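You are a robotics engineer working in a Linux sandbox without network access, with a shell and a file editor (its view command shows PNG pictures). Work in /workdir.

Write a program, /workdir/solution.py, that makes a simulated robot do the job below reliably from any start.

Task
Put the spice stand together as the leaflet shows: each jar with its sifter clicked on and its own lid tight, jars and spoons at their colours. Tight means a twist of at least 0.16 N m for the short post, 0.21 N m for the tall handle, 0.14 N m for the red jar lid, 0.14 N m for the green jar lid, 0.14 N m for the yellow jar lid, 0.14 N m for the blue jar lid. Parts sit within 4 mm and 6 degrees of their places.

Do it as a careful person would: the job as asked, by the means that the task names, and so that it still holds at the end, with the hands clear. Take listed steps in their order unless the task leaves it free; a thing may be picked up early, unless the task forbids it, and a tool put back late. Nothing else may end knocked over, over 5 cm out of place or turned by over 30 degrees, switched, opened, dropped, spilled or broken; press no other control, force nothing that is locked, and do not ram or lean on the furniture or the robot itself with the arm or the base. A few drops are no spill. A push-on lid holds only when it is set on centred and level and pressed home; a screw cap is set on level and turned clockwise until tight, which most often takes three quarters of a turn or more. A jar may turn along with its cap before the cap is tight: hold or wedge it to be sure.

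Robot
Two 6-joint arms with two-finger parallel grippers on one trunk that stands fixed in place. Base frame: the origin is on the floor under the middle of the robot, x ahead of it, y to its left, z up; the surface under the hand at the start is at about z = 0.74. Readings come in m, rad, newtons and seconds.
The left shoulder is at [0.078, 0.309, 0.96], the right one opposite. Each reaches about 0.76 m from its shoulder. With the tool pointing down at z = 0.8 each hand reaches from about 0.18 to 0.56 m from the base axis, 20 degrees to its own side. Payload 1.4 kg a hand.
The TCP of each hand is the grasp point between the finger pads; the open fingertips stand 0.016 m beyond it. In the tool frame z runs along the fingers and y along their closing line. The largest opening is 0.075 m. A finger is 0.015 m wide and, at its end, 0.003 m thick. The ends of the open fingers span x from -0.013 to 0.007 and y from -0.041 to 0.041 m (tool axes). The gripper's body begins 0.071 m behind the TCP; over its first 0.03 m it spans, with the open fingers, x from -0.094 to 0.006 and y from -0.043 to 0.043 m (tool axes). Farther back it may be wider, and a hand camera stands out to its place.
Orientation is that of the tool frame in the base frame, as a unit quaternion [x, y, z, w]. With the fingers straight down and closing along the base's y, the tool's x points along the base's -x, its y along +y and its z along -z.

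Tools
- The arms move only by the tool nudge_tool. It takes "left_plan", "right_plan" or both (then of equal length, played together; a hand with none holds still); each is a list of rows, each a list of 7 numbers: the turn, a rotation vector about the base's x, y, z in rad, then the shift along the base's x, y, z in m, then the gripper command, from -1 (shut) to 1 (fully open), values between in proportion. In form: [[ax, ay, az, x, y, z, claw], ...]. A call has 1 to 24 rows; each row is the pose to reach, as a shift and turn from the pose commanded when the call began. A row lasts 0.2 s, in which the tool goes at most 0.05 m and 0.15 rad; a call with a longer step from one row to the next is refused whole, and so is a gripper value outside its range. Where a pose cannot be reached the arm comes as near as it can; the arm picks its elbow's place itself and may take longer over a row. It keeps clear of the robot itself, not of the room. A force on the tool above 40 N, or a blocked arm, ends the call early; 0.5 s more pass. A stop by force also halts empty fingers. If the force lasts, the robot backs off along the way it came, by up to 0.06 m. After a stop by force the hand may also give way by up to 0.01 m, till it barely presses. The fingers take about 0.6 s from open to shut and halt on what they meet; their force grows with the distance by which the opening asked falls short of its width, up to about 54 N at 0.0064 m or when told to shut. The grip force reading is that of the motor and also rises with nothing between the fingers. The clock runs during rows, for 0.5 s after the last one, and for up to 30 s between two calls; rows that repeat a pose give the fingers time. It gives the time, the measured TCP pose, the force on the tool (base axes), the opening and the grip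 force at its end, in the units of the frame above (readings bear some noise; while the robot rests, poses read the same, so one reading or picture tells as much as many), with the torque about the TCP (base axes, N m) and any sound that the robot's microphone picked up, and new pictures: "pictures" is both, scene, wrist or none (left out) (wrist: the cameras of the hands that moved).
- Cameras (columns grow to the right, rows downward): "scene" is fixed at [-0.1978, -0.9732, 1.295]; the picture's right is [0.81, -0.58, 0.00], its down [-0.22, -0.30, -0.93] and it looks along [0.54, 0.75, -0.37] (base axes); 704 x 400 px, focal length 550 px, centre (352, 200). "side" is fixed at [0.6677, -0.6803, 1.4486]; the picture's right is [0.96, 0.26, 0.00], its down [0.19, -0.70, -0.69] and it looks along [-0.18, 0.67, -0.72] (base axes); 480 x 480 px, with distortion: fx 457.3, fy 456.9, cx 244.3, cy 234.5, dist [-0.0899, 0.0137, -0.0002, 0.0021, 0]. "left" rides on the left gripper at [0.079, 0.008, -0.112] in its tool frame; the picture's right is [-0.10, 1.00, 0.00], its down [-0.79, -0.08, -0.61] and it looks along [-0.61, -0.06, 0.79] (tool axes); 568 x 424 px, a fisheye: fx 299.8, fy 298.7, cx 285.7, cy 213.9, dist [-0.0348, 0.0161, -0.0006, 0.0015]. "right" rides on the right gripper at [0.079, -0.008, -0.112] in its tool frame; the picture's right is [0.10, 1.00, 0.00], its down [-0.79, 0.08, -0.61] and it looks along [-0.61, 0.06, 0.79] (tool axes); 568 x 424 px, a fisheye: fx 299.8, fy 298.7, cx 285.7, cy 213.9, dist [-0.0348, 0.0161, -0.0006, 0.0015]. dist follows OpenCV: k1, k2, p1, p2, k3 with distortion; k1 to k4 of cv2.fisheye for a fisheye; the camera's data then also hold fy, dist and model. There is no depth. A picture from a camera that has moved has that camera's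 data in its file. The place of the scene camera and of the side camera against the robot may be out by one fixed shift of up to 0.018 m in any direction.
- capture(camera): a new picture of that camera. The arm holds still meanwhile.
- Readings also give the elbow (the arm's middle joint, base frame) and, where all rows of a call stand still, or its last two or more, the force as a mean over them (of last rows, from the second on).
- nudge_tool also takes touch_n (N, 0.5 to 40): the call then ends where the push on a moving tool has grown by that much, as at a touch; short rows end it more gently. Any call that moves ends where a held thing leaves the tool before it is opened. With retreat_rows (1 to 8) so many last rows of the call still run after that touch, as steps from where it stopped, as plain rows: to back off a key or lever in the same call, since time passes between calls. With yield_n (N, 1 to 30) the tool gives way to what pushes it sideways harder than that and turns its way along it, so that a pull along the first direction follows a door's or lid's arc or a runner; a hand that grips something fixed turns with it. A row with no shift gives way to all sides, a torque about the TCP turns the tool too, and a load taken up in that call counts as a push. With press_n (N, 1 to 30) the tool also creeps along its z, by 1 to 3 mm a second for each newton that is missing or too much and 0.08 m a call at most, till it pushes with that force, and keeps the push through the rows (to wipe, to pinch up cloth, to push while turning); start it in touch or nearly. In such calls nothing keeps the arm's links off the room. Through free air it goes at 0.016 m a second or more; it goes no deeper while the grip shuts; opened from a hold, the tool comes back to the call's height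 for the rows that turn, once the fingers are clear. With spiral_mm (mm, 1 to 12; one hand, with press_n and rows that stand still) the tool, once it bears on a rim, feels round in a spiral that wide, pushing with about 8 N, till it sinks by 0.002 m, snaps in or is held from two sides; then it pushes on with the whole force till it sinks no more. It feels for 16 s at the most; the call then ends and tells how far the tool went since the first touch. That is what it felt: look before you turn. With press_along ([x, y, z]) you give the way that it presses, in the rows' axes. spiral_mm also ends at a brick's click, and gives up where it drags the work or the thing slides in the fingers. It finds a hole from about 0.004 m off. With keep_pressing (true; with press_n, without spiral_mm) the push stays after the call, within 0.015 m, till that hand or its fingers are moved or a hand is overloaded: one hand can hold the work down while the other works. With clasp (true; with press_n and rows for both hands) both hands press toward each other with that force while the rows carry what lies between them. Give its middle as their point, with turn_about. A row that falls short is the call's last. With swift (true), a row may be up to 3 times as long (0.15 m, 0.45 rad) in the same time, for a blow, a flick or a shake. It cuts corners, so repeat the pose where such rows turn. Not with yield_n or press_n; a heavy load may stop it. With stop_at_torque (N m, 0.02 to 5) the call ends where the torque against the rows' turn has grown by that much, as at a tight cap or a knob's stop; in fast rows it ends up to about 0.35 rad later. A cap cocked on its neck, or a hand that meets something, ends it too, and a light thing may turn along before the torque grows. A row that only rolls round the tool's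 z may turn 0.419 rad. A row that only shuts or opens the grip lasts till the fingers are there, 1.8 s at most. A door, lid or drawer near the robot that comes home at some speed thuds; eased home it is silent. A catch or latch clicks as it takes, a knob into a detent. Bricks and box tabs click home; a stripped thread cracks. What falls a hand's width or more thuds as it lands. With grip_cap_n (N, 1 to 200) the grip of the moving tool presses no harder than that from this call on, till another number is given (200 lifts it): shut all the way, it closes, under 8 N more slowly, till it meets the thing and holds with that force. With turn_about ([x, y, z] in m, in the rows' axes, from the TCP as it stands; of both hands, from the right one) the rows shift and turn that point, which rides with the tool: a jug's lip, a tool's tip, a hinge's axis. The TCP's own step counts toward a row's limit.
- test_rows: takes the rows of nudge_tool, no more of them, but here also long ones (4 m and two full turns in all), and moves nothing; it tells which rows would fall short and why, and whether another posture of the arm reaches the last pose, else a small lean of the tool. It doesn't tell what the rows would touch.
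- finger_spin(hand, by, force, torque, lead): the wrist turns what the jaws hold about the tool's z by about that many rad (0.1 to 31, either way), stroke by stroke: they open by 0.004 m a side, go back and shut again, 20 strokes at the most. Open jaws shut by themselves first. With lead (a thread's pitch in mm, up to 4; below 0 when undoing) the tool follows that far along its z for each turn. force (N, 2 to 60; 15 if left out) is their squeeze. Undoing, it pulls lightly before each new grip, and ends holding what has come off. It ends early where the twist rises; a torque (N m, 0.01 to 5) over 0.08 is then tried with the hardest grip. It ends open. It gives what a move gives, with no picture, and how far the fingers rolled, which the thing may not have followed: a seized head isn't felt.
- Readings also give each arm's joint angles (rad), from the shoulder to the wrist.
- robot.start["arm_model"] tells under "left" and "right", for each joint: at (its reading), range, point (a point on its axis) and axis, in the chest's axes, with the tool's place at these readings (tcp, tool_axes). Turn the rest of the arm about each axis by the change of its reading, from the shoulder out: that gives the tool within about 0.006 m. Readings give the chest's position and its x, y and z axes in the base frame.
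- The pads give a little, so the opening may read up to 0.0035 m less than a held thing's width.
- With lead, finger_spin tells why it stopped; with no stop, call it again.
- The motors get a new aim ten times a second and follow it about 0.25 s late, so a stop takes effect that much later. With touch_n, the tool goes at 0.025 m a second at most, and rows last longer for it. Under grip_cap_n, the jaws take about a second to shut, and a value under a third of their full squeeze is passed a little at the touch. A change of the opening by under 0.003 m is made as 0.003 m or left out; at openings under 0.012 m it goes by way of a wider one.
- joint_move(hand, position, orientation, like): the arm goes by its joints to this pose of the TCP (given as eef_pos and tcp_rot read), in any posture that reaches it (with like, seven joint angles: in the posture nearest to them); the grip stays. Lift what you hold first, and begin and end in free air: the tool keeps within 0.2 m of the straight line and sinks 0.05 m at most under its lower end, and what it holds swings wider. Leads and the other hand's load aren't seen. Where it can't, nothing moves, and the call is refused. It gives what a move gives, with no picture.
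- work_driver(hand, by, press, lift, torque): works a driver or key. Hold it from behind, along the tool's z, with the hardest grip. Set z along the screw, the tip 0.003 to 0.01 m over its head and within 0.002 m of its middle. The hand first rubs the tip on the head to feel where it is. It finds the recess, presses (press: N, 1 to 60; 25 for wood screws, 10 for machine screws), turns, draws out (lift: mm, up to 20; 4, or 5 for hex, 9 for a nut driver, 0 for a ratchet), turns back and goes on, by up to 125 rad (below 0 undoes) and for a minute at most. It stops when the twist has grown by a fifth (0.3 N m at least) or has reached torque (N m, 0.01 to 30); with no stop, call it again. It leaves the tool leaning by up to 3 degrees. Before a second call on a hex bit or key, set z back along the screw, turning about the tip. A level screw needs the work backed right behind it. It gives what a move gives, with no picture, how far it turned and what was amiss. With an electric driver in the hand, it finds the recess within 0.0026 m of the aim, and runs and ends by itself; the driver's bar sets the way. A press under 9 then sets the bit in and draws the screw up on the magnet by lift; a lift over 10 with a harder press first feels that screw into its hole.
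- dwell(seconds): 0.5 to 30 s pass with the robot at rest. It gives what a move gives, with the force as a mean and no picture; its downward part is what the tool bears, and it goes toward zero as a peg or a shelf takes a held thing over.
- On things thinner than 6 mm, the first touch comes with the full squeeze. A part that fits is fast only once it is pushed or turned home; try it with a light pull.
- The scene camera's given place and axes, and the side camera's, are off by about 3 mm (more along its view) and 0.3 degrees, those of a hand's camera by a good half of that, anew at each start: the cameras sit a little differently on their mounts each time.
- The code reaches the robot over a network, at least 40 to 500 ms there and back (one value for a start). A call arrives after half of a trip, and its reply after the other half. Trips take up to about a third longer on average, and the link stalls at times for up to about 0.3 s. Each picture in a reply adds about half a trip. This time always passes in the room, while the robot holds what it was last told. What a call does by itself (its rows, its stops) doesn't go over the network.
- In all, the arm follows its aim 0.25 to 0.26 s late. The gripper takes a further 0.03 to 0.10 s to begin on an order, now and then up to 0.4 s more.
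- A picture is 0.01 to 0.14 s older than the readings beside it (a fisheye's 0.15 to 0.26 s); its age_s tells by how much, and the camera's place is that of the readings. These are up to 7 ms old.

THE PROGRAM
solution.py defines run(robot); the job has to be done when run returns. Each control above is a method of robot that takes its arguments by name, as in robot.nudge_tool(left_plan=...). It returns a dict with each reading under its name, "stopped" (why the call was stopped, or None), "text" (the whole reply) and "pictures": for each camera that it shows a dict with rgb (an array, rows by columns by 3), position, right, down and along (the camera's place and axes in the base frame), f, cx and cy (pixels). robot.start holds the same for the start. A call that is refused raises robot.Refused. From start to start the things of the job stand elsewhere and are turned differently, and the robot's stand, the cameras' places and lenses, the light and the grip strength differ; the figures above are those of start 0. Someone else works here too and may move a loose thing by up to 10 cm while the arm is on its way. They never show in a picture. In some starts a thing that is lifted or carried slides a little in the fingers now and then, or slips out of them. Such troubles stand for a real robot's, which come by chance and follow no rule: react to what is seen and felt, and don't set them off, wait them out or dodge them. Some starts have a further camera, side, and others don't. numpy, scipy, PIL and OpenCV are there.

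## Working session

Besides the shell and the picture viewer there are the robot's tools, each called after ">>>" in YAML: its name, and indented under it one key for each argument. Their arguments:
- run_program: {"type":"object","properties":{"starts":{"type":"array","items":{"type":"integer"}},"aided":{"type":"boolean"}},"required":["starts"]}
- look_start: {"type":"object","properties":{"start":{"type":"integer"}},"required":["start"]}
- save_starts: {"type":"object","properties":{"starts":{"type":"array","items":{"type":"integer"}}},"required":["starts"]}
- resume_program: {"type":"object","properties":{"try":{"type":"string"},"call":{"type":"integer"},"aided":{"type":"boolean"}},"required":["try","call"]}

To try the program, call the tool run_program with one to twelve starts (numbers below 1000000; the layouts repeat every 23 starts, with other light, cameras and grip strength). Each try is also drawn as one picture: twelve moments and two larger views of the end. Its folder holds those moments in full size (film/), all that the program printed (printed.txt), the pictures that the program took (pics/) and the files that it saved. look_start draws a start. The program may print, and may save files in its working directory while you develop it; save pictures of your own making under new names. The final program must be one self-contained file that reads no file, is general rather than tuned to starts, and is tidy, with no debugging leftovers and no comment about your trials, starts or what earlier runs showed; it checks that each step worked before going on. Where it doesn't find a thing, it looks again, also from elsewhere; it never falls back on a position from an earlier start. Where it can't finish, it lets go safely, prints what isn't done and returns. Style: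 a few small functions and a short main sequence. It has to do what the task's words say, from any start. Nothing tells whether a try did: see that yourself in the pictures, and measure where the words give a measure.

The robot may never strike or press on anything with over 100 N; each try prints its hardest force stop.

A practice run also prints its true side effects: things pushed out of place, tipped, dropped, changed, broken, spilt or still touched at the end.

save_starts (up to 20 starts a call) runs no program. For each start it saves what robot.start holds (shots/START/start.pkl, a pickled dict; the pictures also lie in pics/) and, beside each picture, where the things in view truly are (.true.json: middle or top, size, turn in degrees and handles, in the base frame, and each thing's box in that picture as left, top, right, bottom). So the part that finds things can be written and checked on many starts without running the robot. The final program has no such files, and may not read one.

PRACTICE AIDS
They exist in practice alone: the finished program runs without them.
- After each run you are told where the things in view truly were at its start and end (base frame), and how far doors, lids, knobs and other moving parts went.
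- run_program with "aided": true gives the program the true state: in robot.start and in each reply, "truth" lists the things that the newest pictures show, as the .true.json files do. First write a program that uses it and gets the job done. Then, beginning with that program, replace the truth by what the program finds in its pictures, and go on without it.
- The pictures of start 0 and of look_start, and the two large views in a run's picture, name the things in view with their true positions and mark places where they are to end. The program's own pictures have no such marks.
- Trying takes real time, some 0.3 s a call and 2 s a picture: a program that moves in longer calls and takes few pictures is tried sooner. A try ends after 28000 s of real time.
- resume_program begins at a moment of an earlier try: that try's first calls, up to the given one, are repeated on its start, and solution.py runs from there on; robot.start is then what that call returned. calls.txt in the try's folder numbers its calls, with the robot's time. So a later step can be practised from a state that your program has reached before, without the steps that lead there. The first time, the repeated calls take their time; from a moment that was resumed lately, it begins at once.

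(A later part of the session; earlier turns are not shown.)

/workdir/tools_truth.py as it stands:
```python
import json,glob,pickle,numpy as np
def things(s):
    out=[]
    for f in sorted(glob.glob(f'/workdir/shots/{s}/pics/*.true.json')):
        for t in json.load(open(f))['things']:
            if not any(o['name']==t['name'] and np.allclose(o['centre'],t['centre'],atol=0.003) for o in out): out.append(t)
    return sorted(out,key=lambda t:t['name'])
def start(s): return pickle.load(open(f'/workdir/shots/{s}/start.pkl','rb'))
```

```bash
cd /workdir; cat > solution.py <<'E'
import numpy as np, pickle, os, time, sys
from scipy.spatial.transform import Rotation as Rot
LOG=[]
def pose(yaw,pitch,roll=0):
    R0=np.diag([-1.,1,-1])
    return Rot.from_euler('z',yaw,degrees=True).as_matrix()@Rot.from_euler('y',-pitch,degrees=True).as_matrix()@R0@Rot.from_euler('z',roll,degrees=True).as_matrix()
def run(robot):
    print(os.getcwd(),os.listdir('.'),os.path.exists('/workdir/dev'),os.cpu_count(),[m for m in dir(robot) if not m.startswith('_')])
    LOG.append(('start',robot.start))
    def look(h,p,R):
        t=time.time()
        try:
            r=robot.joint_move(hand=h,position=list(map(float,p)),orientation=list(map(float,Rot.from_matrix(R).as_quat())))
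        except robot.Refused as e:
            print('refused',h,p,e); return
        t1=time.time()
        print(h,p,r[h+'_eef_pos'],r[h+'_tcp_rot'],np.round(Rot.from_matrix(R).as_quat(),3),r['time_s'],r['stopped'])
        r=robot.capture(camera=h)
        print('  real',t1-t,time.time()-t1, r['time_s'])
        LOG.append((h,r))
        return r
    r=look('right',[0.60,-0.15,0.97],pose(10,40))
    print(r['text']); print(r.keys())
    look('right',[0.70,-0.06,0.96],pose(15,45))
    look('right',[0.72,-0.16,0.93],pose(5,45))
    look('right',[0.68,-0.20,0.82],pose(5,50))
    look('right',[0.68,-0.20,0.92],pose(5,50))
    look('right',[0.47,-0.09,0.88],pose(28,0))
    look('right',[0.33,-0.3,0.97],pose(0,0))
    look('left',[0.45,0.2,0.95],pose(-10,10))
    look('left',[0.62,0.14,0.87],pose(-15,25))
    look('left',[0.58,0.14,0.81],pose(-15,45))
    look('left',[0.70,0.06,0.96],pose(-15,45))
    look('left',[0.68,-0.0,0.85],pose(-25,45))
    look('left',[0.55,0.1,0.9],pose(-25,25))
    look('left',[0.43,0.16,0.80],pose(-20,0))
    r=robot.test_rows(left_plan=[[0,0,0,0.1,0,0,1],[0,0,0,0.2,0,0,1]])
    print(r['text'])
    r=robot.nudge_tool(left_plan=[[0,0,0,0,0,0.03,0],[0,0,0,0,0,0.06,-1],[0,0,0,0,0,0.06,-1]],pictures='both')
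    print(r['text'])
    LOG.append(('left',r))
    pickle.dump(LOG,open('log.pkl','wb'))
E
```

```text
(no output)
```

>>> run_program:
  starts: [0]
  aided: true

```text
start 0: the program crashed; ended at 2 s after 2 calls; force stops 0; side effects: none; picture: runs/004_start0/film.png
truly, at the start (base frame, m): spice stand base middle [0.499, -0.066, 0.754], turned -89.0 degrees; holder plate middle [0.664, 0.133, 0.763], turned -87.0 degrees; paprika spice jar middle [0.364, -0.202, 0.785], turned 170.0 degrees; red measuring spoon middle [0.369, 0.142, 0.746], turned -170.0 degrees; sage spice jar middle [0.476, -0.197, 0.785], turned -96.0 degrees; green measuring spoon middle [0.432, 0.171, 0.746], turned -176.0 degrees; mustard spice jar middle [0.598, -0.253, 0.785], turned -66.0 degrees; yellow measuring spoon middle [0.493, 0.155, 0.745], turned 179.0 degrees; allspice spice jar middle [0.63, -0.095, 0.785], turned -21.0 degrees; blue measuring spoon middle [0.54, 0.166, 0.745], turned 168.0 degrees; short post middle [0.728, -0.205, 0.753], turned -90.0 degrees; tall handle middle [0.718, -0.025, 0.753], turned 13.0 degrees; white sifter middle [0.372, 0.044, 0.744], turned -84.0 degrees; red jar lid middle [0.588, -0.339, 0.75], turned -97.0 degrees; white sifter middle [0.45, 0.058, 0.744], turned 82.0 degrees; green jar lid middle [0.696, -0.314, 0.75], turned -90.0 degrees
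truly, at the end (base frame, m): spice stand base middle [0.499, -0.066, 0.754], turned -89.0 degrees; holder plate middle [0.664, 0.133, 0.763], turned -87.0 degrees; paprika spice jar middle [0.364, -0.202, 0.785], turned 170.0 degrees; red measuring spoon middle [0.369, 0.142, 0.746], turned -170.0 degrees; sage spice jar middle [0.476, -0.197, 0.785], turned -96.0 degrees; green measuring spoon middle [0.432, 0.171, 0.746], turned -176.0 degrees; mustard spice jar middle [0.598, -0.253, 0.785], turned -66.0 degrees; yellow measuring spoon middle [0.493, 0.155, 0.745], turned 179.0 degrees; allspice spice jar middle [0.63, -0.095, 0.785], turned -21.0 degrees; blue measuring spoon middle [0.54, 0.166, 0.745], turned 168.0 degrees; short post middle [0.728, -0.205, 0.753], turned -90.0 degrees; tall handle middle [0.718, -0.025, 0.753], turned 13.0 degrees; white sifter middle [0.372, 0.044, 0.744], turned -84.0 degrees; red jar lid middle [0.588, -0.339, 0.75], turned -97.0 degrees; white sifter middle [0.45, 0.058, 0.744], turned 82.0 degrees; green jar lid middle [0.696, -0.314, 0.75], turned -90.0 degrees
/workdir/runs/004_start0 ['.link', 'solution.py', 'printed.txt', 'pics'] True 2 ['Refused', 'start']
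right [0.6, -0.15, 0.97] [0.5986, -0.1513, 0.9758] [-0.077, 0.935, 0.037, 0.343] [-0.082  0.936  0.03   0.341] 1.2 None
Traceback (most recent call last):
  File "solution.py", line 22, in run
    r=look('right',[0.60,-0.15,0.97],pose(10,40))
  File "solution.py", line 19, in look
    print('  real',t1-t,time.time()-t1, r['time_s'])
                                        ~^^^^^^^^^^
KeyError: 'time_s'
```

```bash
cd /workdir; python3 - <<'E'
s=open('solution.py').read()
s=s.replace("""        r=robot.capture(camera=h)
        print('  real',t1-t,time.time()-t1, r['time_s'])
        LOG.append((h,r))""","""        c=robot.capture(camera=h)
        print('  real',t1-t,time.time()-t1)
        if len(LOG)==1: print(c.keys(),c['text'])
        r.update({k:v for k,v in c.items() if k in('pictures','truth')})
        LOG.append((h,r))""")
open('solution.py','w').write(s)
E
```

```text
(no output)
```

>>> run_program:
  starts: [0]
  aided: true

```text
start 0: the program ran to its end; ended at 18 s after 25 calls; force stops 0; side effects: none; picture: runs/005_start0/film.png
truly, at the start (base frame, m): spice stand base middle [0.499, -0.066, 0.754], turned -89.0 degrees; holder plate middle [0.664, 0.133, 0.763], turned -87.0 degrees; paprika spice jar middle [0.364, -0.202, 0.785], turned 170.0 degrees; red measuring spoon middle [0.369, 0.142, 0.746], turned -170.0 degrees; sage spice jar middle [0.476, -0.197, 0.785], turned -96.0 degrees; green measuring spoon middle [0.432, 0.171, 0.746], turned -176.0 degrees; mustard spice jar middle [0.598, -0.253, 0.785], turned -66.0 degrees; yellow measuring spoon middle [0.493, 0.155, 0.745], turned 179.0 degrees; allspice spice jar middle [0.63, -0.095, 0.785], turned -21.0 degrees; blue measuring spoon middle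 [0.54, 0.166, 0.745], turned 168.0 degrees; short post middle [0.728, -0.205, 0.753], turned -90.0 degrees; tall handle middle [0.718, -0.025, 0.753], turned 13.0 degrees; white sifter middle [0.372, 0.044, 0.744], turned -84.0 degrees; red jar lid middle [0.588, -0.339, 0.75], turned -97.0 degrees; white sifter middle [0.45, 0.058, 0.744], turned 82.0 degrees; green jar lid middle [0.696, -0.314, 0.75], turned -90.0 degrees
truly, at the end (base frame, m): spice stand base middle [0.499, -0.066, 0.754], turned -89.0 degrees; holder plate middle [0.664, 0.133, 0.763], turned -87.0 degrees; paprika spice jar middle [0.364, -0.202, 0.785], turned 170.0 degrees; red measuring spoon middle [0.369, 0.142, 0.746], turned -170.0 degrees; sage spice jar middle [0.476, -0.197, 0.785], turned -96.0 degrees; green measuring spoon middle [0.432, 0.171, 0.746], turned -176.0 degrees; mustard spice jar middle [0.598, -0.253, 0.785], turned -66.0 degrees; yellow measuring spoon middle [0.493, 0.155, 0.745], turned 179.0 degrees; allspice spice jar middle [0.63, -0.095, 0.785], turned -21.0 degrees; blue measuring spoon middle [0.54, 0.166, 0.745], turned 168.0 degrees; short post middle [0.728, -0.205, 0.753], turned -90.0 degrees; tall handle middle [0.718, -0.025, 0.753], turned 13.0 degrees; white sifter middle [0.372, 0.044, 0.744], turned -84.0 degrees; red jar lid middle [0.588, -0.339, 0.75], turned -97.0 degrees; white sifter middle [0.45, 0.058, 0.744], turned 82.0 degrees; green jar lid middle [0.696, -0.314, 0.75], turned -90.0 degrees
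.2, 0.82] [0.6785, -0.1981, 0.8172] [-0.04, 0.907, 0.021, 0.418] [-0.04   0.905  0.018  0.422] 3.2 None
  real 0.7193424701690674 0.7712035179138184
right [0.68, -0.2, 0.92] [0.6797, -0.1978, 0.913] [-0.04, 0.907, 0.02, 0.42] [-0.04   0.905  0.018  0.422] 4.7 None
  real 0.6762375831604004 0.7709589004516602
right [0.47, -0.09, 0.88] [0.4704, -0.0875, 0.8839] [-0.242, 0.97, -0.001, 0.007] [-0.242  0.97   0.     0.   ] 6.4 None
  real 0.8364880084991455 0.858142614364624
right [0.33, -0.3, 0.97] [0.3303, -0.3006, 0.9681] [-0.003, 1.0, -0.007, -0.009] [0. 1. 0. 0.] 8.5 None
  real 1.0661616325378418 0.7593178749084473
left [0.45, 0.2, 0.95] [0.4475, 0.1984, 0.9542] [0.091, 0.991, -0.01, 0.093] [ 0.087  0.992 -0.008  0.087] 10.3 None
  real 0.9715251922607422 0.8297593593597412
refused left [0.62, 0.14, 0.87] it found no way there; nothing moved
left [0.58, 0.14, 0.81] [0.5848, 0.1389, 0.8204] [0.115, 0.913, -0.056, 0.388] [ 0.121  0.916 -0.05   0.379] 12.3 None
  real 0.8146665096282959 0.8404736518859863
refused left [0.7, 0.06, 0.96] it found no way there; nothing moved
refused left [0.68, -0.0, 0.85] it found no way there; nothing moved
left [0.55, 0.1, 0.9] [0.552, 0.1028, 0.9045] [0.206, 0.952, -0.043, 0.221] [ 0.211  0.953 -0.047  0.211] 14.5 None
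  real 0.8314244747161865 0.7333121299743652
left [0.43, 0.16, 0.8] [0.4287, 0.1567, 0.7951] [0.18, 0.984, -0.004, -0.004] [0.174 0.985 0.    0.   ] 16.2 None
  real 0.7766075134277344 0.7287552356719971
left hand would fall short: row 1, 2 (row 1: the arm can't take that pose from this posture; short by 0.005 m and 0.0 rad; no clear posture reaches the last pose from here; it does with the tool turned by [-0.175, -0.489, 0.0] rad about the base axes)
time_s: 18.1
left_eef_pos: [0.4278, 0.1591, 0.8513]
left_tcp_rot: [0.178, 0.984, -0.001, -0.007]
left_force: [-4.5, 0.1, -2.2]
left_moment: [-0.05, -0.08, -0.06]
left_finger_gap: 0.0
left_grasp_force: 37.2
left_joint angles: [0.363, 0.737, 0.0, 1.333, 1.086, 1.566, 0.005]
left_elbow: [0.244, 0.23, 1.1559]
right_eef_pos: [0.3298, -0.3006, 0.968]
right_tcp_rot: [-0.003, 1.0, -0.006, -0.01]
right_force: [4.5, 0.8, 0.9]
right_moment: [-0.06, 0.05, 0.01]
right_finger_gap: 0.075
right_grasp_force: 0.1
right_joint angles: [0.005, 0.176, 0.0, 1.682, 1.302, 1.583, -0.002]
right_elbow: [0.1263, -0.2999, 1.2201]
left joints allow a turn about the tool's z of: [2.094, -2.094]
chest position: [0.0, 0.0, 0.9599]
chest axes: [[1.0, 0.0, 0.0], [0.0, 1.0, 0.0], [0.0, 0.0, 1.0]]
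```

```bash
cd /workdir; head -c 2500 runs/005_start0/printed.txt; ls runs/005_start0 runs/005_start0/pics; python3 -c "
import pickle,cv2,numpy as np
L=pickle.load(open('runs/005_start0/log.pkl','rb'))
ims=[r['pictures'][h]['rgb'][::-1,::-1,::-1] for h,r in L[1:]]
print(len(ims))
ims+= [ims[0]*0]*(12-len(ims))
cv2.imwrite('pics/a.png',np.vstack([np.hstack(ims[r*3:r*3+3]) for r in range(4)]))
"
```

```text
/workdir/runs/005_start0 ['.link', 'solution.py', 'printed.txt', 'pics'] True 2 ['Refused', 'start']
right [0.6, -0.15, 0.97] [0.5968, -0.1525, 0.9728] [-0.077, 0.937, 0.035, 0.338] [-0.082  0.936  0.03   0.341] 1.2 None
  real 0.7102246284484863 0.9560480117797852
dict_keys(['stopped', 'text', 'taken', 'truth', 'pictures']) taken
time_s: 1.2
left_eef_pos: [0.2762, 0.44, 0.9904]
left_tcp_rot: [-0.002, 1.0, 0.007, -0.008]
left_force: [0.1, 0.0, -0.7]
left_moment: [0.01, 0.01, 0.02]
left_finger_gap: 0.075
left_grasp_force: 0.0
left_joint angles: [-0.482, 0.094, 0.0, 1.688, 1.365, 1.59, -0.478]
left_elbow: [0.0999, 0.321, 1.2231]
right_eef_pos: [0.5968, -0.1525, 0.9728]
right_tcp_rot: [-0.077, 0.937, 0.035, 0.338]
right_force: [-8.6, -2.4, -2.9]
right_moment: [0.0, 0.14, -0.01]
right_finger_gap: 0.075
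right_grasp_force: 0.0
right_joint angles: [0.279, 0.679, 0.0, 1.052, 0.721, 1.632, 0.094]
right_elbow: [0.2392, -0.2489, 1.166]
chest position: [0.0, 0.0, 0.9599]
chest axes: [[1.0, 0.0, 0.0], [0.0, 1.0, 0.0], [0.0, 0.0, 1.0]]
dict_keys(['stopped', 'text', 'time_s', 'left_eef_pos', 'left_tcp_rot', 'left_force', 'left_moment', 'left_finger_gap', 'left_grasp_force', 'left_joint angles', 'left_elbow', 'right_eef_pos', 'right_tcp_rot', 'right_force', 'right_moment', 'right_finger_gap', 'right_grasp_force', 'right_joint angles', 'right_elbow', 'chest position', 'chest axes', 'truth', 'pictures'])
refused right [0.7, -0.06, 0.96] it found no way there; nothing moved
refused right [0.72, -0.16, 0.93] it found no way there; nothing moved
right [0.68, -0.2, 0.82] [0.6785, -0.1981, 0.8172] [-0.04, 0.907, 0.021, 0.418] [-0.04   0.905  0.018  0.422] 3.2 None
  real 0.7193424701690674 0.7712035179138184
right [0.68, -0.2, 0.92] [0.6797, -0.1978, 0.913] [-0.04, 0.907, 0.02, 0.42] [-0.04   0.905  0.018  0.422] 4.7 None
  real 0.6762375831604004 0.7709589004516602
right [0.47, -0.09, 0.88] [0.4704, -0.0875, 0.8839] [-0.242, 0.97, -0.001, 0.007] [-0.242  0.97   0.     0.   ] 6.4 None
  real 0.8364880084991455 0.858142614364624
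right [0.33, -0.3, 0.97] [0.3303, -0.3006, 0.9681] [-0.003, 1.0, -0.007, -0.009] [0. 1. 0. 0.] 8.5 None
  real 1.0661616325378418 0.7593178749084473
left [0.45, 0.2, 0.95] [0.4475, 0.1984, 0.9542] [0.091, 0.991, -0.01, 0.093] [ 0.087  0.992 -0.008  0.087] 10.3 None
  real 0.9715251922607422 0.8297593593597412
refused left [0.62, 0.14, 0.87] it found no way there; nothing moved
left [0.58, 0.14, 0.81] [0.5848, 0.1389, 0.8204] [0.115, 0.913, -0.056, 0.388] runs/005_start0:
calls.txt
film
film.png
log.pkl
pics
printed.txt
solution.py

runs/005_start0/pics:
000_left.json
000_left.png
000_right.json
000_right.png
000_scene.json
000_scene.png
000_side.json
000_side.png
002_right.json
002_right.png
006_right.json
006_right.png
008_right.json
008_right.png
011_right.json
011_right.png
013_right.json
013_right.png
015_left.json
015_left.png
019_left.json
019_left.png
023_left.json
023_left.png
025_left.json
025_left.png
027_left.json
027_left.png
027_scene.json
027_scene.png
10
```

View /workdir/pics/a.png

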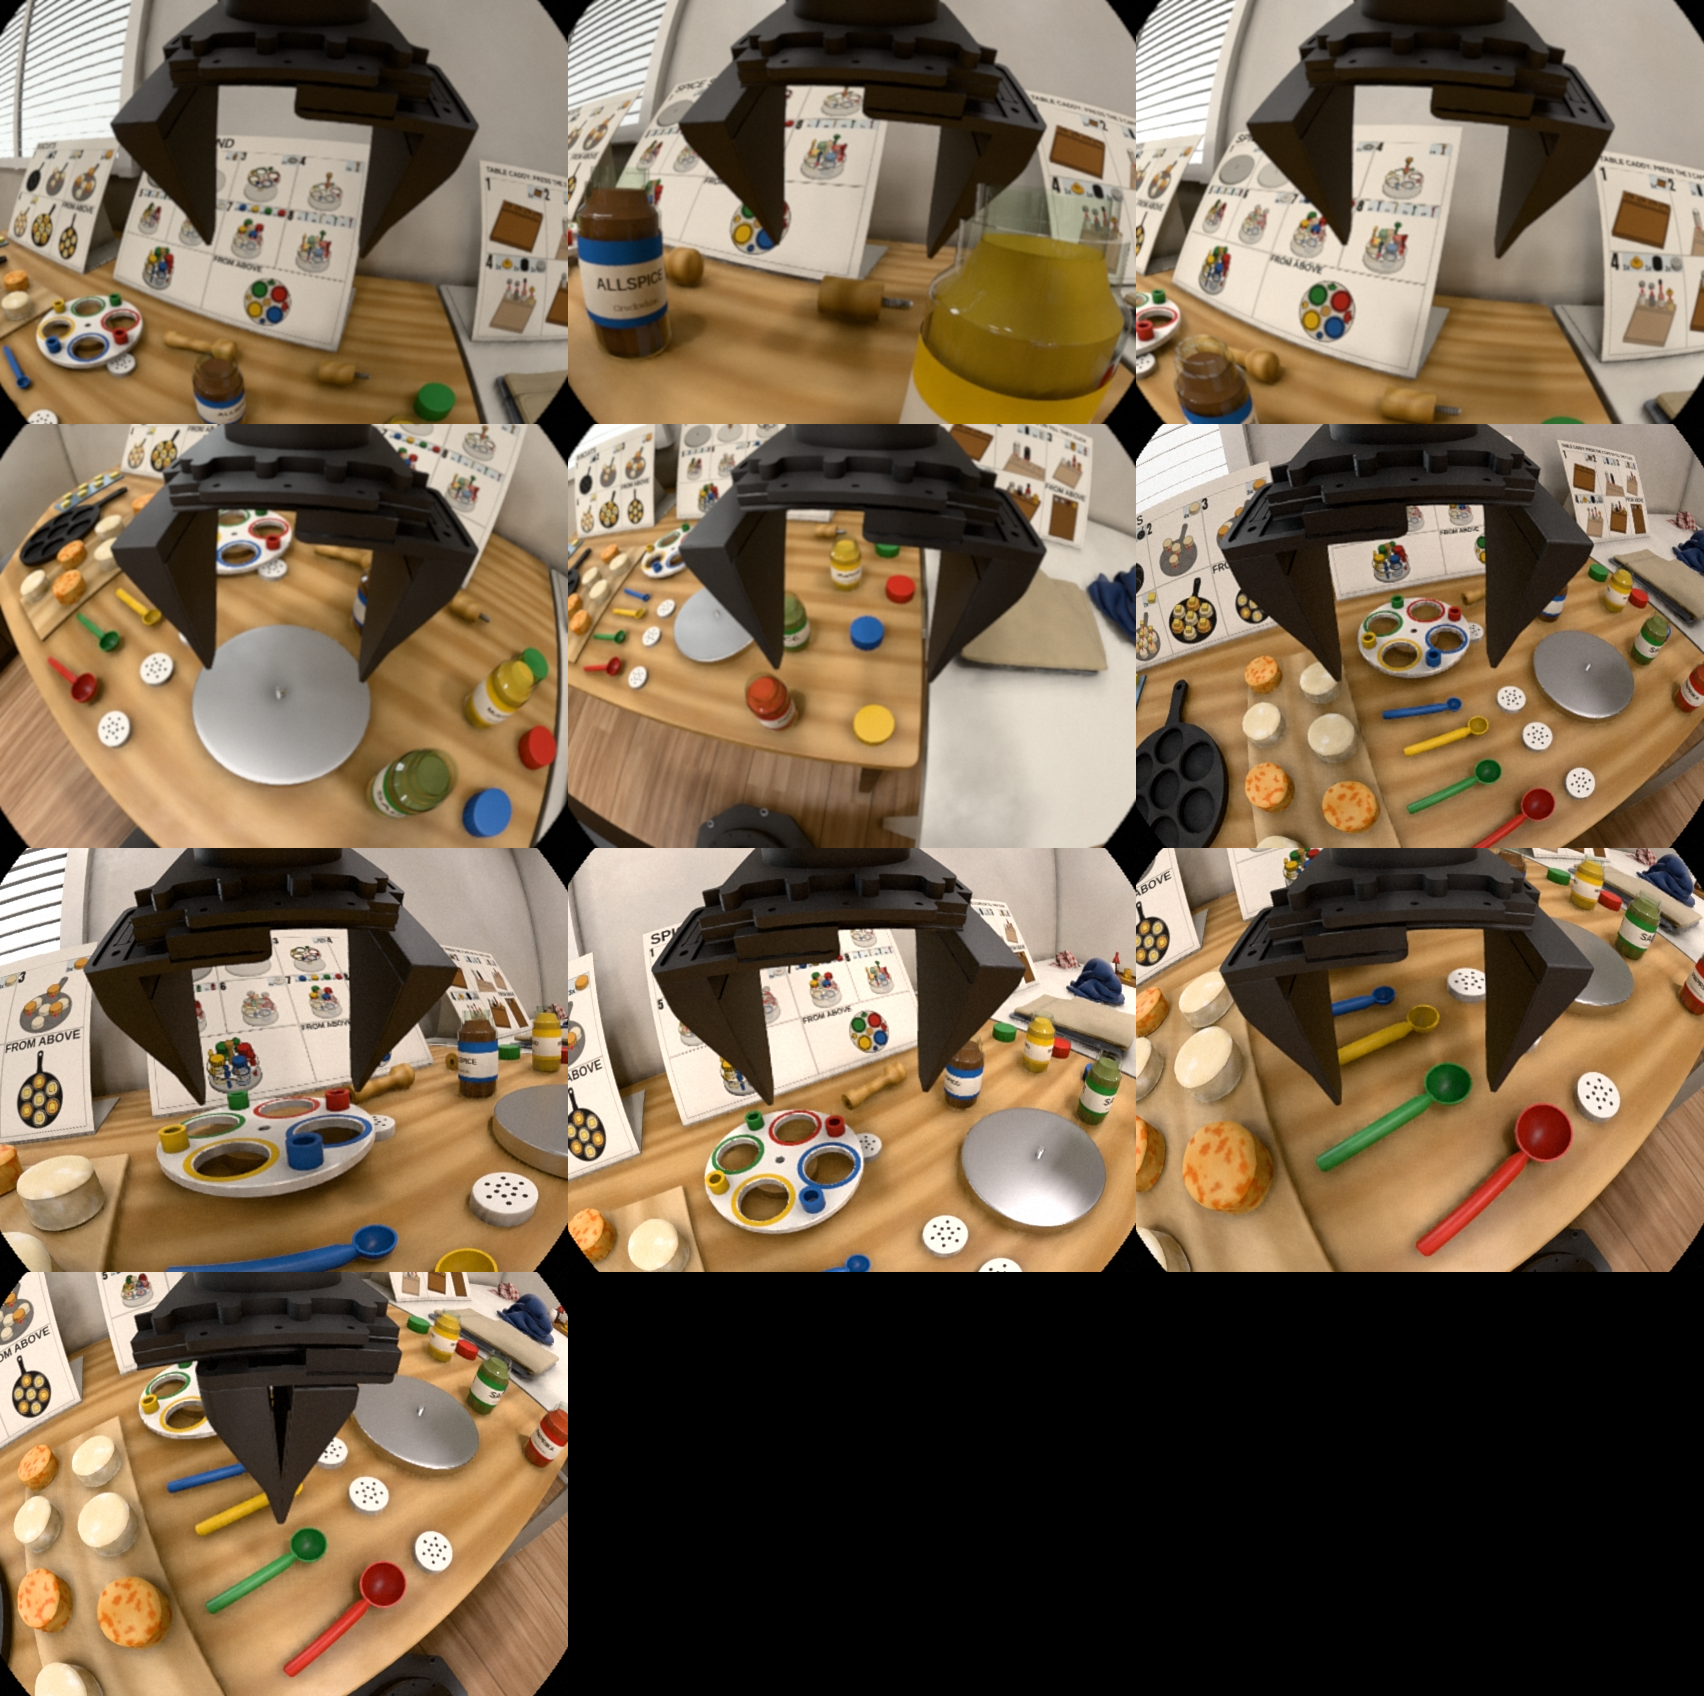

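```bash
cd /workdir; python3 -c "
import pickle,cv2,numpy as np
L=pickle.load(open('runs/005_start0/log.pkl','rb'))
ims=[r['pictures'][h]['rgb'][::-1,::-1,::-1] for h,r in L[1:]]
z=lambda im,x0,y0,w,h,f: cv2.resize(np.ascontiguousarray(im[y0:y0+h,x0:x0+w]),None,fx=f,fy=f,interpolation=cv2.INTER_CUBIC)
a=z(ims[0],110,130,260,220,3); b=z(ims[6],130,70,260,220,3); c=z(ims[1],100,80,260,220,3); d=z(ims[2],40,120,260,220,3)
cv2.imwrite('pics/a.png',np.vstack([np.hstack([a,b]),np.hstack([c,d])]))
"
```

```text
(no output)
```

View /workdir/pics/a.png

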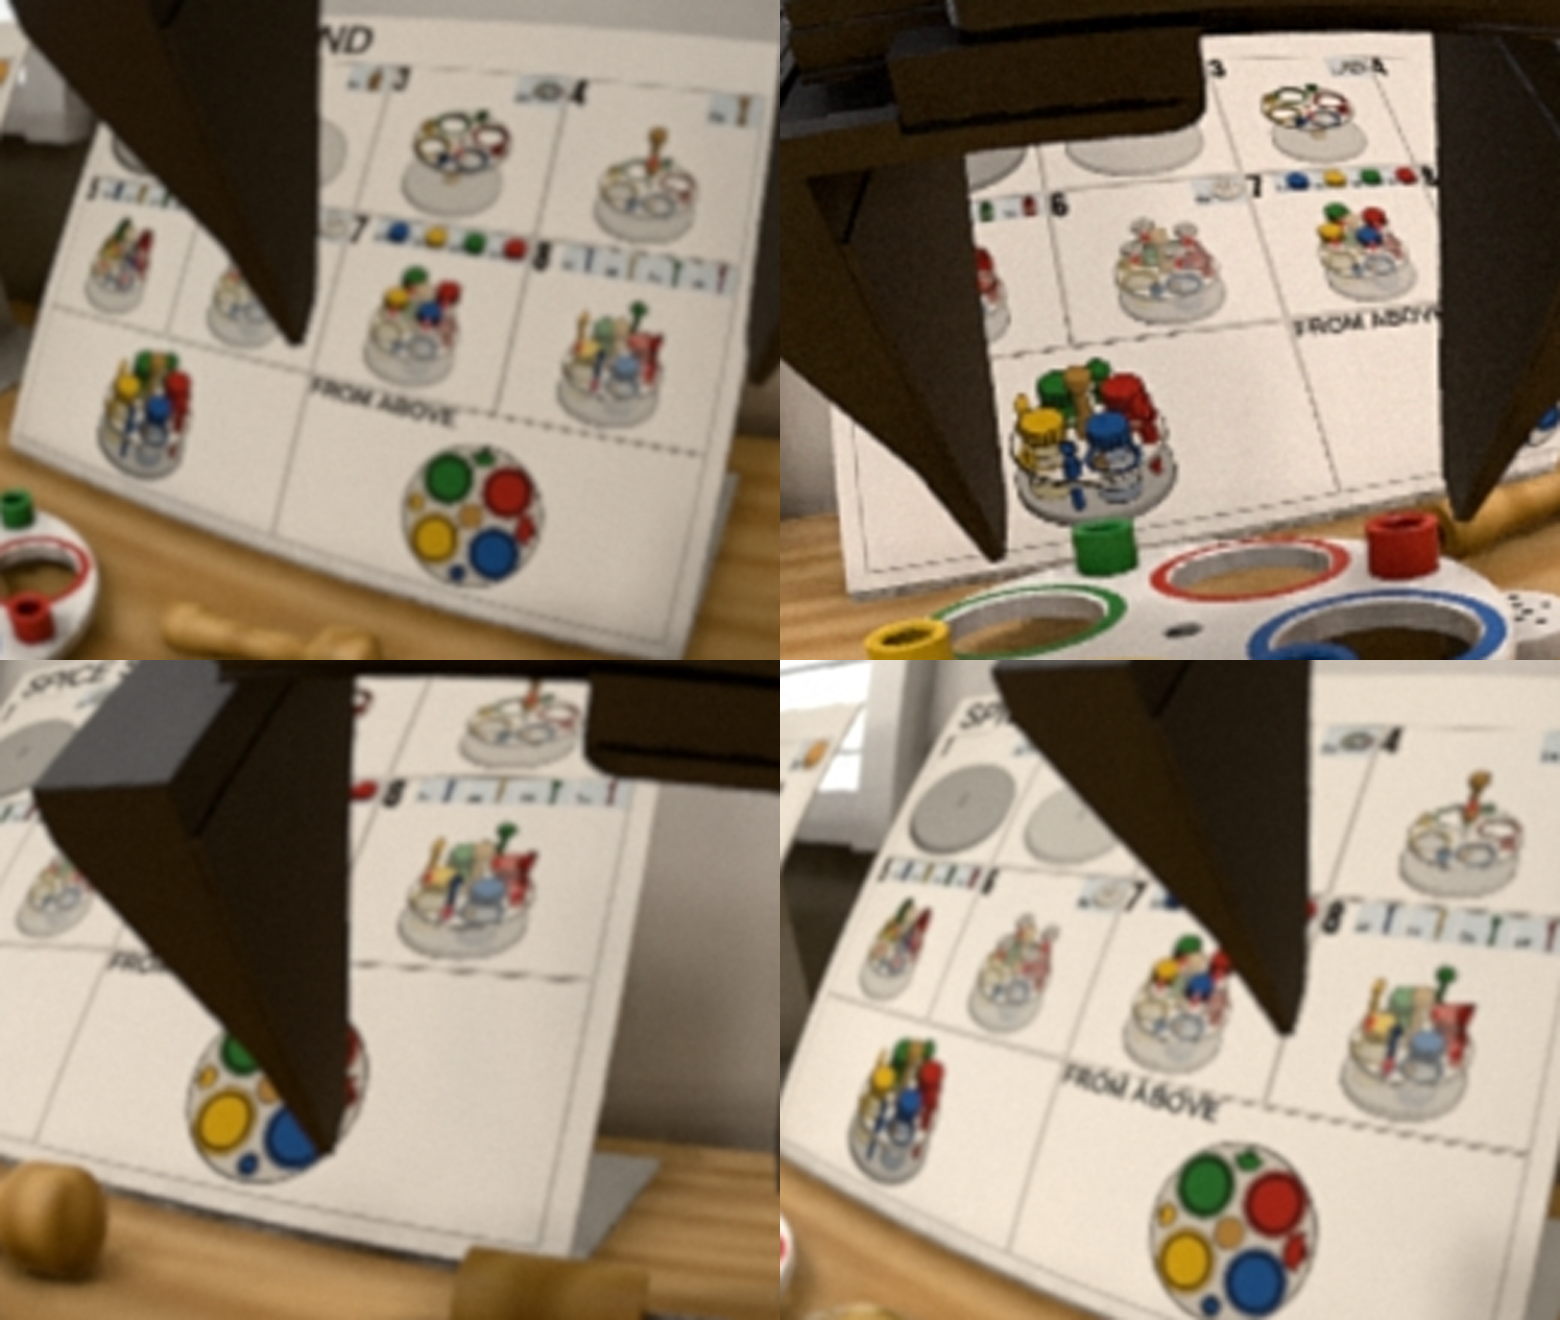

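View /workdir/runs/003_start7/pics/000_left.png

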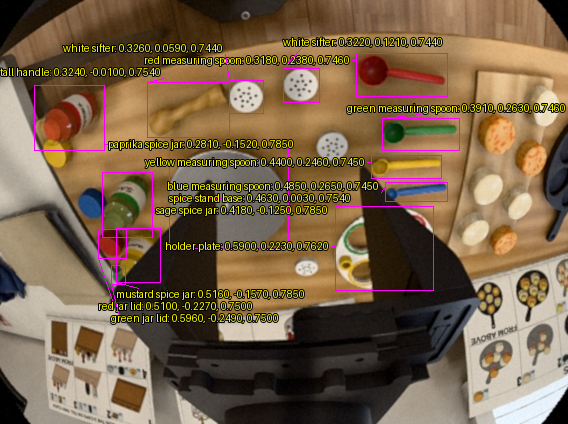

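```bash
cd /workdir
cat > dev/core.py <<'E'
import cv2
import numpy as np
from scipy.spatial.transform import Rotation as Rot

UP = np.array([0.0, 0.0, 1.0])
SIDE = {"left": 1.0, "right": -1.0}
LIMITS = np.array([[-2.58, 3.01], [-1.53, 2.05], [0.035, 3.05], [-1.535, 1.535], [0.035, 3.10], [-2.06, 2.06]])


def unit(v):
    v = np.asarray(v, float)
    return v / np.maximum(np.linalg.norm(v, axis=-1, keepdims=True), 1e-12)


def turn(v):
    return cv2.Rodrigues(np.asarray(v, float))[0]


def rotvec(R):
    return Rot.from_matrix(R).as_rotvec()


def frame(R=None, p=(0, 0, 0)):
    T = np.eye(4)
    T[:3, :3], T[:3, 3] = np.eye(3) if R is None else R, p
    return T


def inv(T):
    return frame(T[:3, :3].T, -T[:3, :3].T @ T[:3, 3])


def apply(T, P):
    return np.asarray(P) @ T[:3, :3].T + T[:3, 3]


def chain(hand, q):
    """Tool pose, and a point and the axis of each joint."""
    s = SIDE[hand]
    R = turn([0, 0, -s * q[0]])
    base = np.array([0.06, 0.3 * s, 0.96])
    shoulder, n = base + 0.02 * R[:, 0], R[:, 1]
    R = R @ turn([0, q[1], 0])
    elbow = shoulder + 0.264 * R[:, 2]
    R = R @ turn([0, q[2] - np.pi / 2, 0])
    wrist = elbow + R @ [0.245, 0, 0.06]
    R = R @ turn([0, q[3] - np.pi / 2, 0])
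    hub, swing = wrist - 0.074 * R[:, 2], s * R[:, 0]
    R = R @ turn([s * (q[4] - np.pi / 2), 0, 0]) @ turn([0, 0, s * q[5]]) @ np.diag([-1.0, 1, -1])
    tool = frame(R, hub + R @ [0.044, 0, 0.1663])
    return tool, np.array([base, shoulder, elbow, wrist, hub, hub]), np.array([-s * UP, n, n, n, swing, -s * R[:, 2]])


def fk(hand, q):
    return chain(hand, q)[0]


def jacobian(hand, q):
    tool, points, axes = chain(hand, q)
    return np.vstack([np.cross(axes, tool[:3, 3] - points).T, axes.T])


def ik(hand, T):
    """Joint angles for one or many tool poses, and how far (rad) they stay from any limit."""
    s = SIDE[hand]
    x, z = T[..., :3, 0], T[..., :3, 2]
    hub = T[..., :3, 3] - 0.044 * x - 0.1663 * z - [0.06, 0.3 * s, 0.96]
    az = np.arctan2(hub[..., 1], hub[..., 0])
    out = np.stack([np.cos(az), np.sin(az), 0 * az], -1)
    n = np.stack([-np.sin(az), np.cos(az), 0 * az], -1)
    pitch = np.arctan2((z * out).sum(-1), -z[..., 2])
    swing = np.arcsin(np.clip((z * n).sum(-1), -1, 1))
    x0 = -np.cos(pitch)[..., None] * out - np.sin(pitch)[..., None] * UP
    roll = np.arctan2((np.cross(x0, x) * z).sum(-1), (x0 * x).sum(-1))
    r = np.hypot(hub[..., 0], hub[..., 1]) - 0.02 - 0.074 * np.sin(pitch)
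    h = hub[..., 2] + 0.074 * np.cos(pitch)
    a, b, crook = 0.264, np.hypot(0.245, 0.06), np.arctan2(0.06, 0.245)
    c = (r * r + h * h - a * a - b * b) / (2 * a * b)
    bend = np.arccos(np.clip(c, -1, 1))
    q1 = np.arctan2(r, h) - np.arctan2(b * np.sin(bend), a + b * np.cos(bend))
    q = np.stack([-s * az, q1, bend + crook, np.pi - pitch - q1 - bend - crook, np.pi / 2 + s * swing, -s * roll], -1)
    spare = np.minimum(q - LIMITS[:, 0], LIMITS[:, 1] - q).min(-1)
    return q, np.minimum(spare, np.where(c < 1, 0.4 * bend, 1 - c))


def tool_pose(p, yaw=0.0, pitch=0.0, roll=0.0):
    """Tool at p, leaning by pitch from straight down toward the heading yaw."""
    return frame(turn([0, 0, yaw]) @ turn([0, -pitch, 0]) @ np.diag([-1.0, 1, -1]) @ turn([0, 0, roll]), p)


def read_pose(r, hand):
    return frame(Rot.from_quat(r[hand + "_tcp_rot"]).as_matrix(), r[hand + "_eef_pos"])


def read_joints(r, hand):
    return np.array(r[hand + "_joint angles"])[[0, 1, 3, 4, 5, 6]]
E
cat > /tmp/t.py <<'E'
import sys; sys.path.insert(0,'/workdir/dev')
from core import *
import pickle
np.set_printoptions(precision=4,suppress=True,linewidth=150)
L=pickle.load(open('/workdir/runs/005_start0/log.pkl','rb'))
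for h,r in L[1:]:
    q=read_joints(r,h); T=read_pose(r,h); F=fk(h,q)
    print(h,(F[:3,3]-T[:3,3])*1000,rotvec(F[:3,:3]@T[:3,:3].T),ik(h,T)[0]-q, ik(h,T)[1])
sys.path.insert(0,'/workdir')
from tools_truth import *
for s in range(23):
    row=[]
    for t in things(s):
        d=[np.hypot(t['centre'][0]-.06,t['centre'][1]-y) for y in (.3,-.3)]
        if min(d)>0.6 or 'base' in t['name']: row.append('%s %.2f/%.2f'%(t['name'].replace(' spice','').replace(' measuring','').replace('spice stand ',''),*d))
    print(s,'; '.join(row))
E
python3 /tmp/t.py
```

```text
right [-0.3641 -0.1191 -0.423 ] [-0.0011  0.0016 -0.0013] [-0.0004 -0.     -0.0007 -0.0011 -0.0015 -0.0009] 0.3244348746905569
right [-0.0198 -0.0278 -0.056 ] [-0.0001  0.0005 -0.0027] [-0.0005 -0.0004  0.0009 -0.0012 -0.0024 -0.002 ] 0.39230382973309275
right [-0.0103 -0.2017 -0.0184] [ 0.0007  0.0002 -0.0005] [ 0.0005  0.0002 -0.0003  0.0001  0.0005 -0.0006] 0.32061157553099057
right [ 0.0478 -0.1393 -0.0648] [-0.0007  0.0014 -0.002 ] [ 0.0005 -0.0042  0.0076 -0.005   0.     -0.0016] 0.043993160242851825
right [0.2281 0.0437 0.138 ] [-0.0002 -0.0006  0.0031] [-0.0007 -0.0002  0.001  -0.0001 -0.0003  0.0024] 0.2350689440547189
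left [ 0.2977  0.0036 -0.1341] [-0.0001 -0.0014 -0.0009] [ 0.0001  0.0003 -0.001   0.0021 -0.0001  0.001 ] 0.3638847120632476
left [-0.0418 -0.3527  0.3497] [-0.0008 -0.0012 -0.0021] [-0.0002  0.001  -0.0011  0.0015  0.0017  0.001 ] 0.5702778881469304
left [-0.4507 -0.1212 -0.3562] [ 0.0014  0.0022 -0.0022] [-0.0006 -0.0013  0.0016 -0.0029  0.0003  0.0017] 0.3053600132941334
left [ 0.1077 -0.2784  0.0082] [ 0.0009  0.0008 -0.0001] [-0.0007 -0.0017  0.003  -0.0023 -0.0005 -0.0006] 0.47553161730744303
left [-0.0283  0.1201 -0.0595] [ 0.0001  0.001  -0.    ] [ 0.0003 -0.0008  0.001  -0.0012  0.0003  0.0004] 0.4375289566810825
0 allspice jar 0.69/0.61; green jar lid 0.88/0.64; holder plate 0.63/0.74; short post 0.84/0.67; base 0.57/0.50; tall handle 0.73/0.71
1 allspice jar 0.75/0.63; green jar lid 0.91/0.65; holder plate 0.62/0.73; short post 0.82/0.61; base 0.61/0.52
2 allspice jar 0.66/0.65; green jar lid 0.88/0.70; short post 0.75/0.72; base 0.58/0.50; tall handle 0.93/0.67
3 allspice jar 0.77/0.68; green jar lid 0.87/0.67; holder plate 0.63/0.78; short post 0.66/0.65; base 0.51/0.49; tall handle 0.67/0.71
4 allspice jar 0.66/0.66; green jar lid 0.77/0.74; red jar lid 0.72/0.62; short post 0.73/0.76; base 0.49/0.51
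5 allspice jar 0.65/0.65; green jar lid 0.72/0.67; red jar lid 0.74/0.61; base 0.50/0.49
6 allspice jar 0.84/0.66; holder plate 0.65/0.78; short post 0.66/0.61; base 0.53/0.51; tall handle 0.79/0.69
7 base 0.50/0.50
8 short post 0.69/0.64; base 0.54/0.45; tall handle 0.90/0.67
9 short post 0.69/0.61; base 0.56/0.47; tall handle 0.84/0.61
10 holder plate 0.63/0.78; short post 0.71/0.68; base 0.55/0.52; tall handle 0.65/0.63
11 allspice jar 0.69/0.69; green jar lid 0.72/0.77; mustard jar 0.62/0.60; red jar lid 0.69/0.62; short post 0.62/0.72; base 0.49/0.59
12 allspice jar 0.64/0.72; green jar lid 0.75/0.63; red jar lid 0.71/0.68; base 0.51/0.52
13 allspice jar 0.82/0.65; holder plate 0.61/0.76; short post 0.71/0.68; base 0.59/0.55
14 green jar lid 0.83/0.65; holder plate 0.65/0.78; red jar lid 0.85/0.60; short post 0.78/0.72; base 0.57/0.53
15 allspice jar 0.81/0.66; holder plate 0.61/0.80; base 0.56/0.57; tall handle 0.73/0.72
16 base 0.41/0.43
17 base 0.51/0.39
18 green jar lid 0.87/0.64; short post 0.71/0.65; base 0.56/0.46
19 allspice jar 0.71/0.65; green jar lid 0.76/0.74; red jar lid 0.76/0.61; short post 0.63/0.63; base 0.50/0.48
20 allspice jar 0.83/0.68; holder plate 0.62/0.77; mustard jar 0.70/0.63; short post 0.76/0.75; base 0.52/0.49; tall handle 0.64/0.66
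21 allspice jar 0.73/0.69; green jar lid 0.79/0.62; base 0.55/0.52; tall handle 0.75/0.64
22 base 0.51/0.38
```

```bash
cd /workdir; df -h . | tail -1; cat runs/005_start0/calls.txt | head -8; cat > dev/logger.py <<'E'
import pickle, cv2, numpy as np
class Logged:
    """Wraps robot: every call and reply is appended to log.pkl."""
    def __init__(s, robot):
        s._r=robot; s.Refused=robot.Refused; s.start=robot.start; s._f=open('log.pkl','wb'); s._n=0; s._put('start',{},robot.start)
    def _put(s,name,kw,r):
        r=dict(r)
        if r.get('pictures'):
            r['pictures']={c:{**p,'rgb':cv2.imencode('.png',p['rgb'])[1]} for c,p in r['pictures'].items()}
        pickle.dump((name,kw,r),s._f); s._f.flush()
    def note(s,tag,**kw): pickle.dump((tag,kw,{}),s._f); s._f.flush()
    def __getattr__(s,name):
        def call(**kw):
            r=getattr(s._r,name)(**kw); s._put(name,kw,r); s._n+=1; return r
        return call
def load(path,decode=True):
    out=[]
    with open(path,'rb') as f:
        while True:
            try: n,kw,r=pickle.load(f)
            except (EOFError,pickle.UnpicklingError): break
            if decode:
                for p in (r.get('pictures') or {}).values(): p['rgb']=cv2.imdecode(p['rgb'],1)
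            out.append((n,kw,r))
    return out
E
cat > solution.py <<'E'
import sys; sys.path.insert(0,'/workdir/dev')
from core import *
from logger import Logged
import time
def run(robot):
    robot=Logged(robot); rng=np.random.default_rng(1); t0=time.time()
    cmd={}
    def jm(h,T):
        r=robot.joint_move(hand=h,position=T[:3,3].tolist(),orientation=Rot.from_matrix(T[:3,:3]).as_quat().tolist())
        cmd[h]=T; robot.note('cmd',hand=h,T=T); return r
    def nudge(h,T,grip=1,hold=0,pic='none'):
        w=rotvec(T[:3,:3]@cmd[h][:3,:3].T); d=T[:3,3]-cmd[h][:3,3]
        n=int(max(np.linalg.norm(w)/0.14,np.linalg.norm(d)/0.045))+1
        rows=[[*(w*min(1,(i+1)/n)),*(d*min(1,(i+1)/n)),grip] for i in range(n+hold)]
        r=robot.nudge_tool(**{h+'_plan':[[float(x) for x in row] for row in rows]},pictures=pic)
        cmd[h]=T; robot.note('cmd',hand=h,T=T); return r
    park={h:tool_pose([0.25,0.42*SIDE[h],1.0],0.3*SIDE[h]) for h in SIDE}
    for h in SIDE: jm(h,park[h])
    for h in SIDE:
        s=SIDE[h]; k=0
        while k<26:
            aim=np.array([rng.uniform(.4,.62),rng.uniform(-.15,.2)*s,0.76])
            az=np.arctan2(aim[1]-.3*s,aim[0]-.06)
            R=tool_pose([0,0,0],az+rng.uniform(-.7,.7),rng.uniform(-.1,.8),rng.uniform(-1.9,1.9)*(k%2))[:3,:3]
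            T=frame(R,aim-R@unit([-.3,0,.95])*rng.uniform(.2,.34)-R@[.079,0,-.112])
            cam=apply(T,[.09,0,-.12])
            if ik(h,T)[1]<0.12 or T[2,3]<0.9 or cam[2]<0.9 or T[0,3]>0.62: continue
            try: jm(h,T)
            except robot.Refused as e: print('refused',e); continue
            robot.capture(camera=h); k+=1
            if k%4==0:
                for j in range(6):
                    sc=[0.001,0.002,0.004,0.01][rng.integers(4)]
                    T2=frame(turn(rng.normal(size=3)*sc*3)@cmd[h][:3,:3],cmd[h][:3,3]+rng.normal(size=3)*sc)
                    if ik(h,T2)[1]<0.08 or T2[2,3]<0.885: continue
                    nudge(h,T2,hold=int(rng.integers(2))*2)
                    if k%8==0: robot.capture(camera=h)
        jm(h,park[h])
    print('real',time.time()-t0)
    # look at the right gripper with the left camera
    jm('right',tool_pose([0.40,-0.10,0.98],0.5))
    for roll,grip in ((0,1),(0.8,1),(1.07,1),(1.07,-1),(1.9,1),(-0.5,1),(-1.3,1),(-2.0+0.0,1),(-2.0,-1)):
        T=tool_pose([0.40,-0.10,0.98],0.5,0,roll)
        if ik('right',T)[1]<0.03: T=tool_pose([0.40,-0.10,0.98],0.5,0,roll*0.9)
        nudge('right',T,grip,hold=3)
        if roll==0: jm('left',tool_pose([0.42,0.08,1.07],-1.57,1.2))
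        robot.capture(camera='left'); robot.capture(camera='side') if 'side' in robot.start['pictures'] else 0
    for g in (1,0.5,0,-0.5,-1):
        nudge('right',cmd['right'],g,hold=3,pic='wrist')
E
```

```text
/dev/vda        252G  1.6G   80G   2% /
1 1.2 s joint_move
2 1.4 s capture
3 3.2 s joint_move
4 3.5 s capture
5 4.7 s joint_move
6 4.9 s capture
7 6.4 s joint_move
8 6.7 s capture
```

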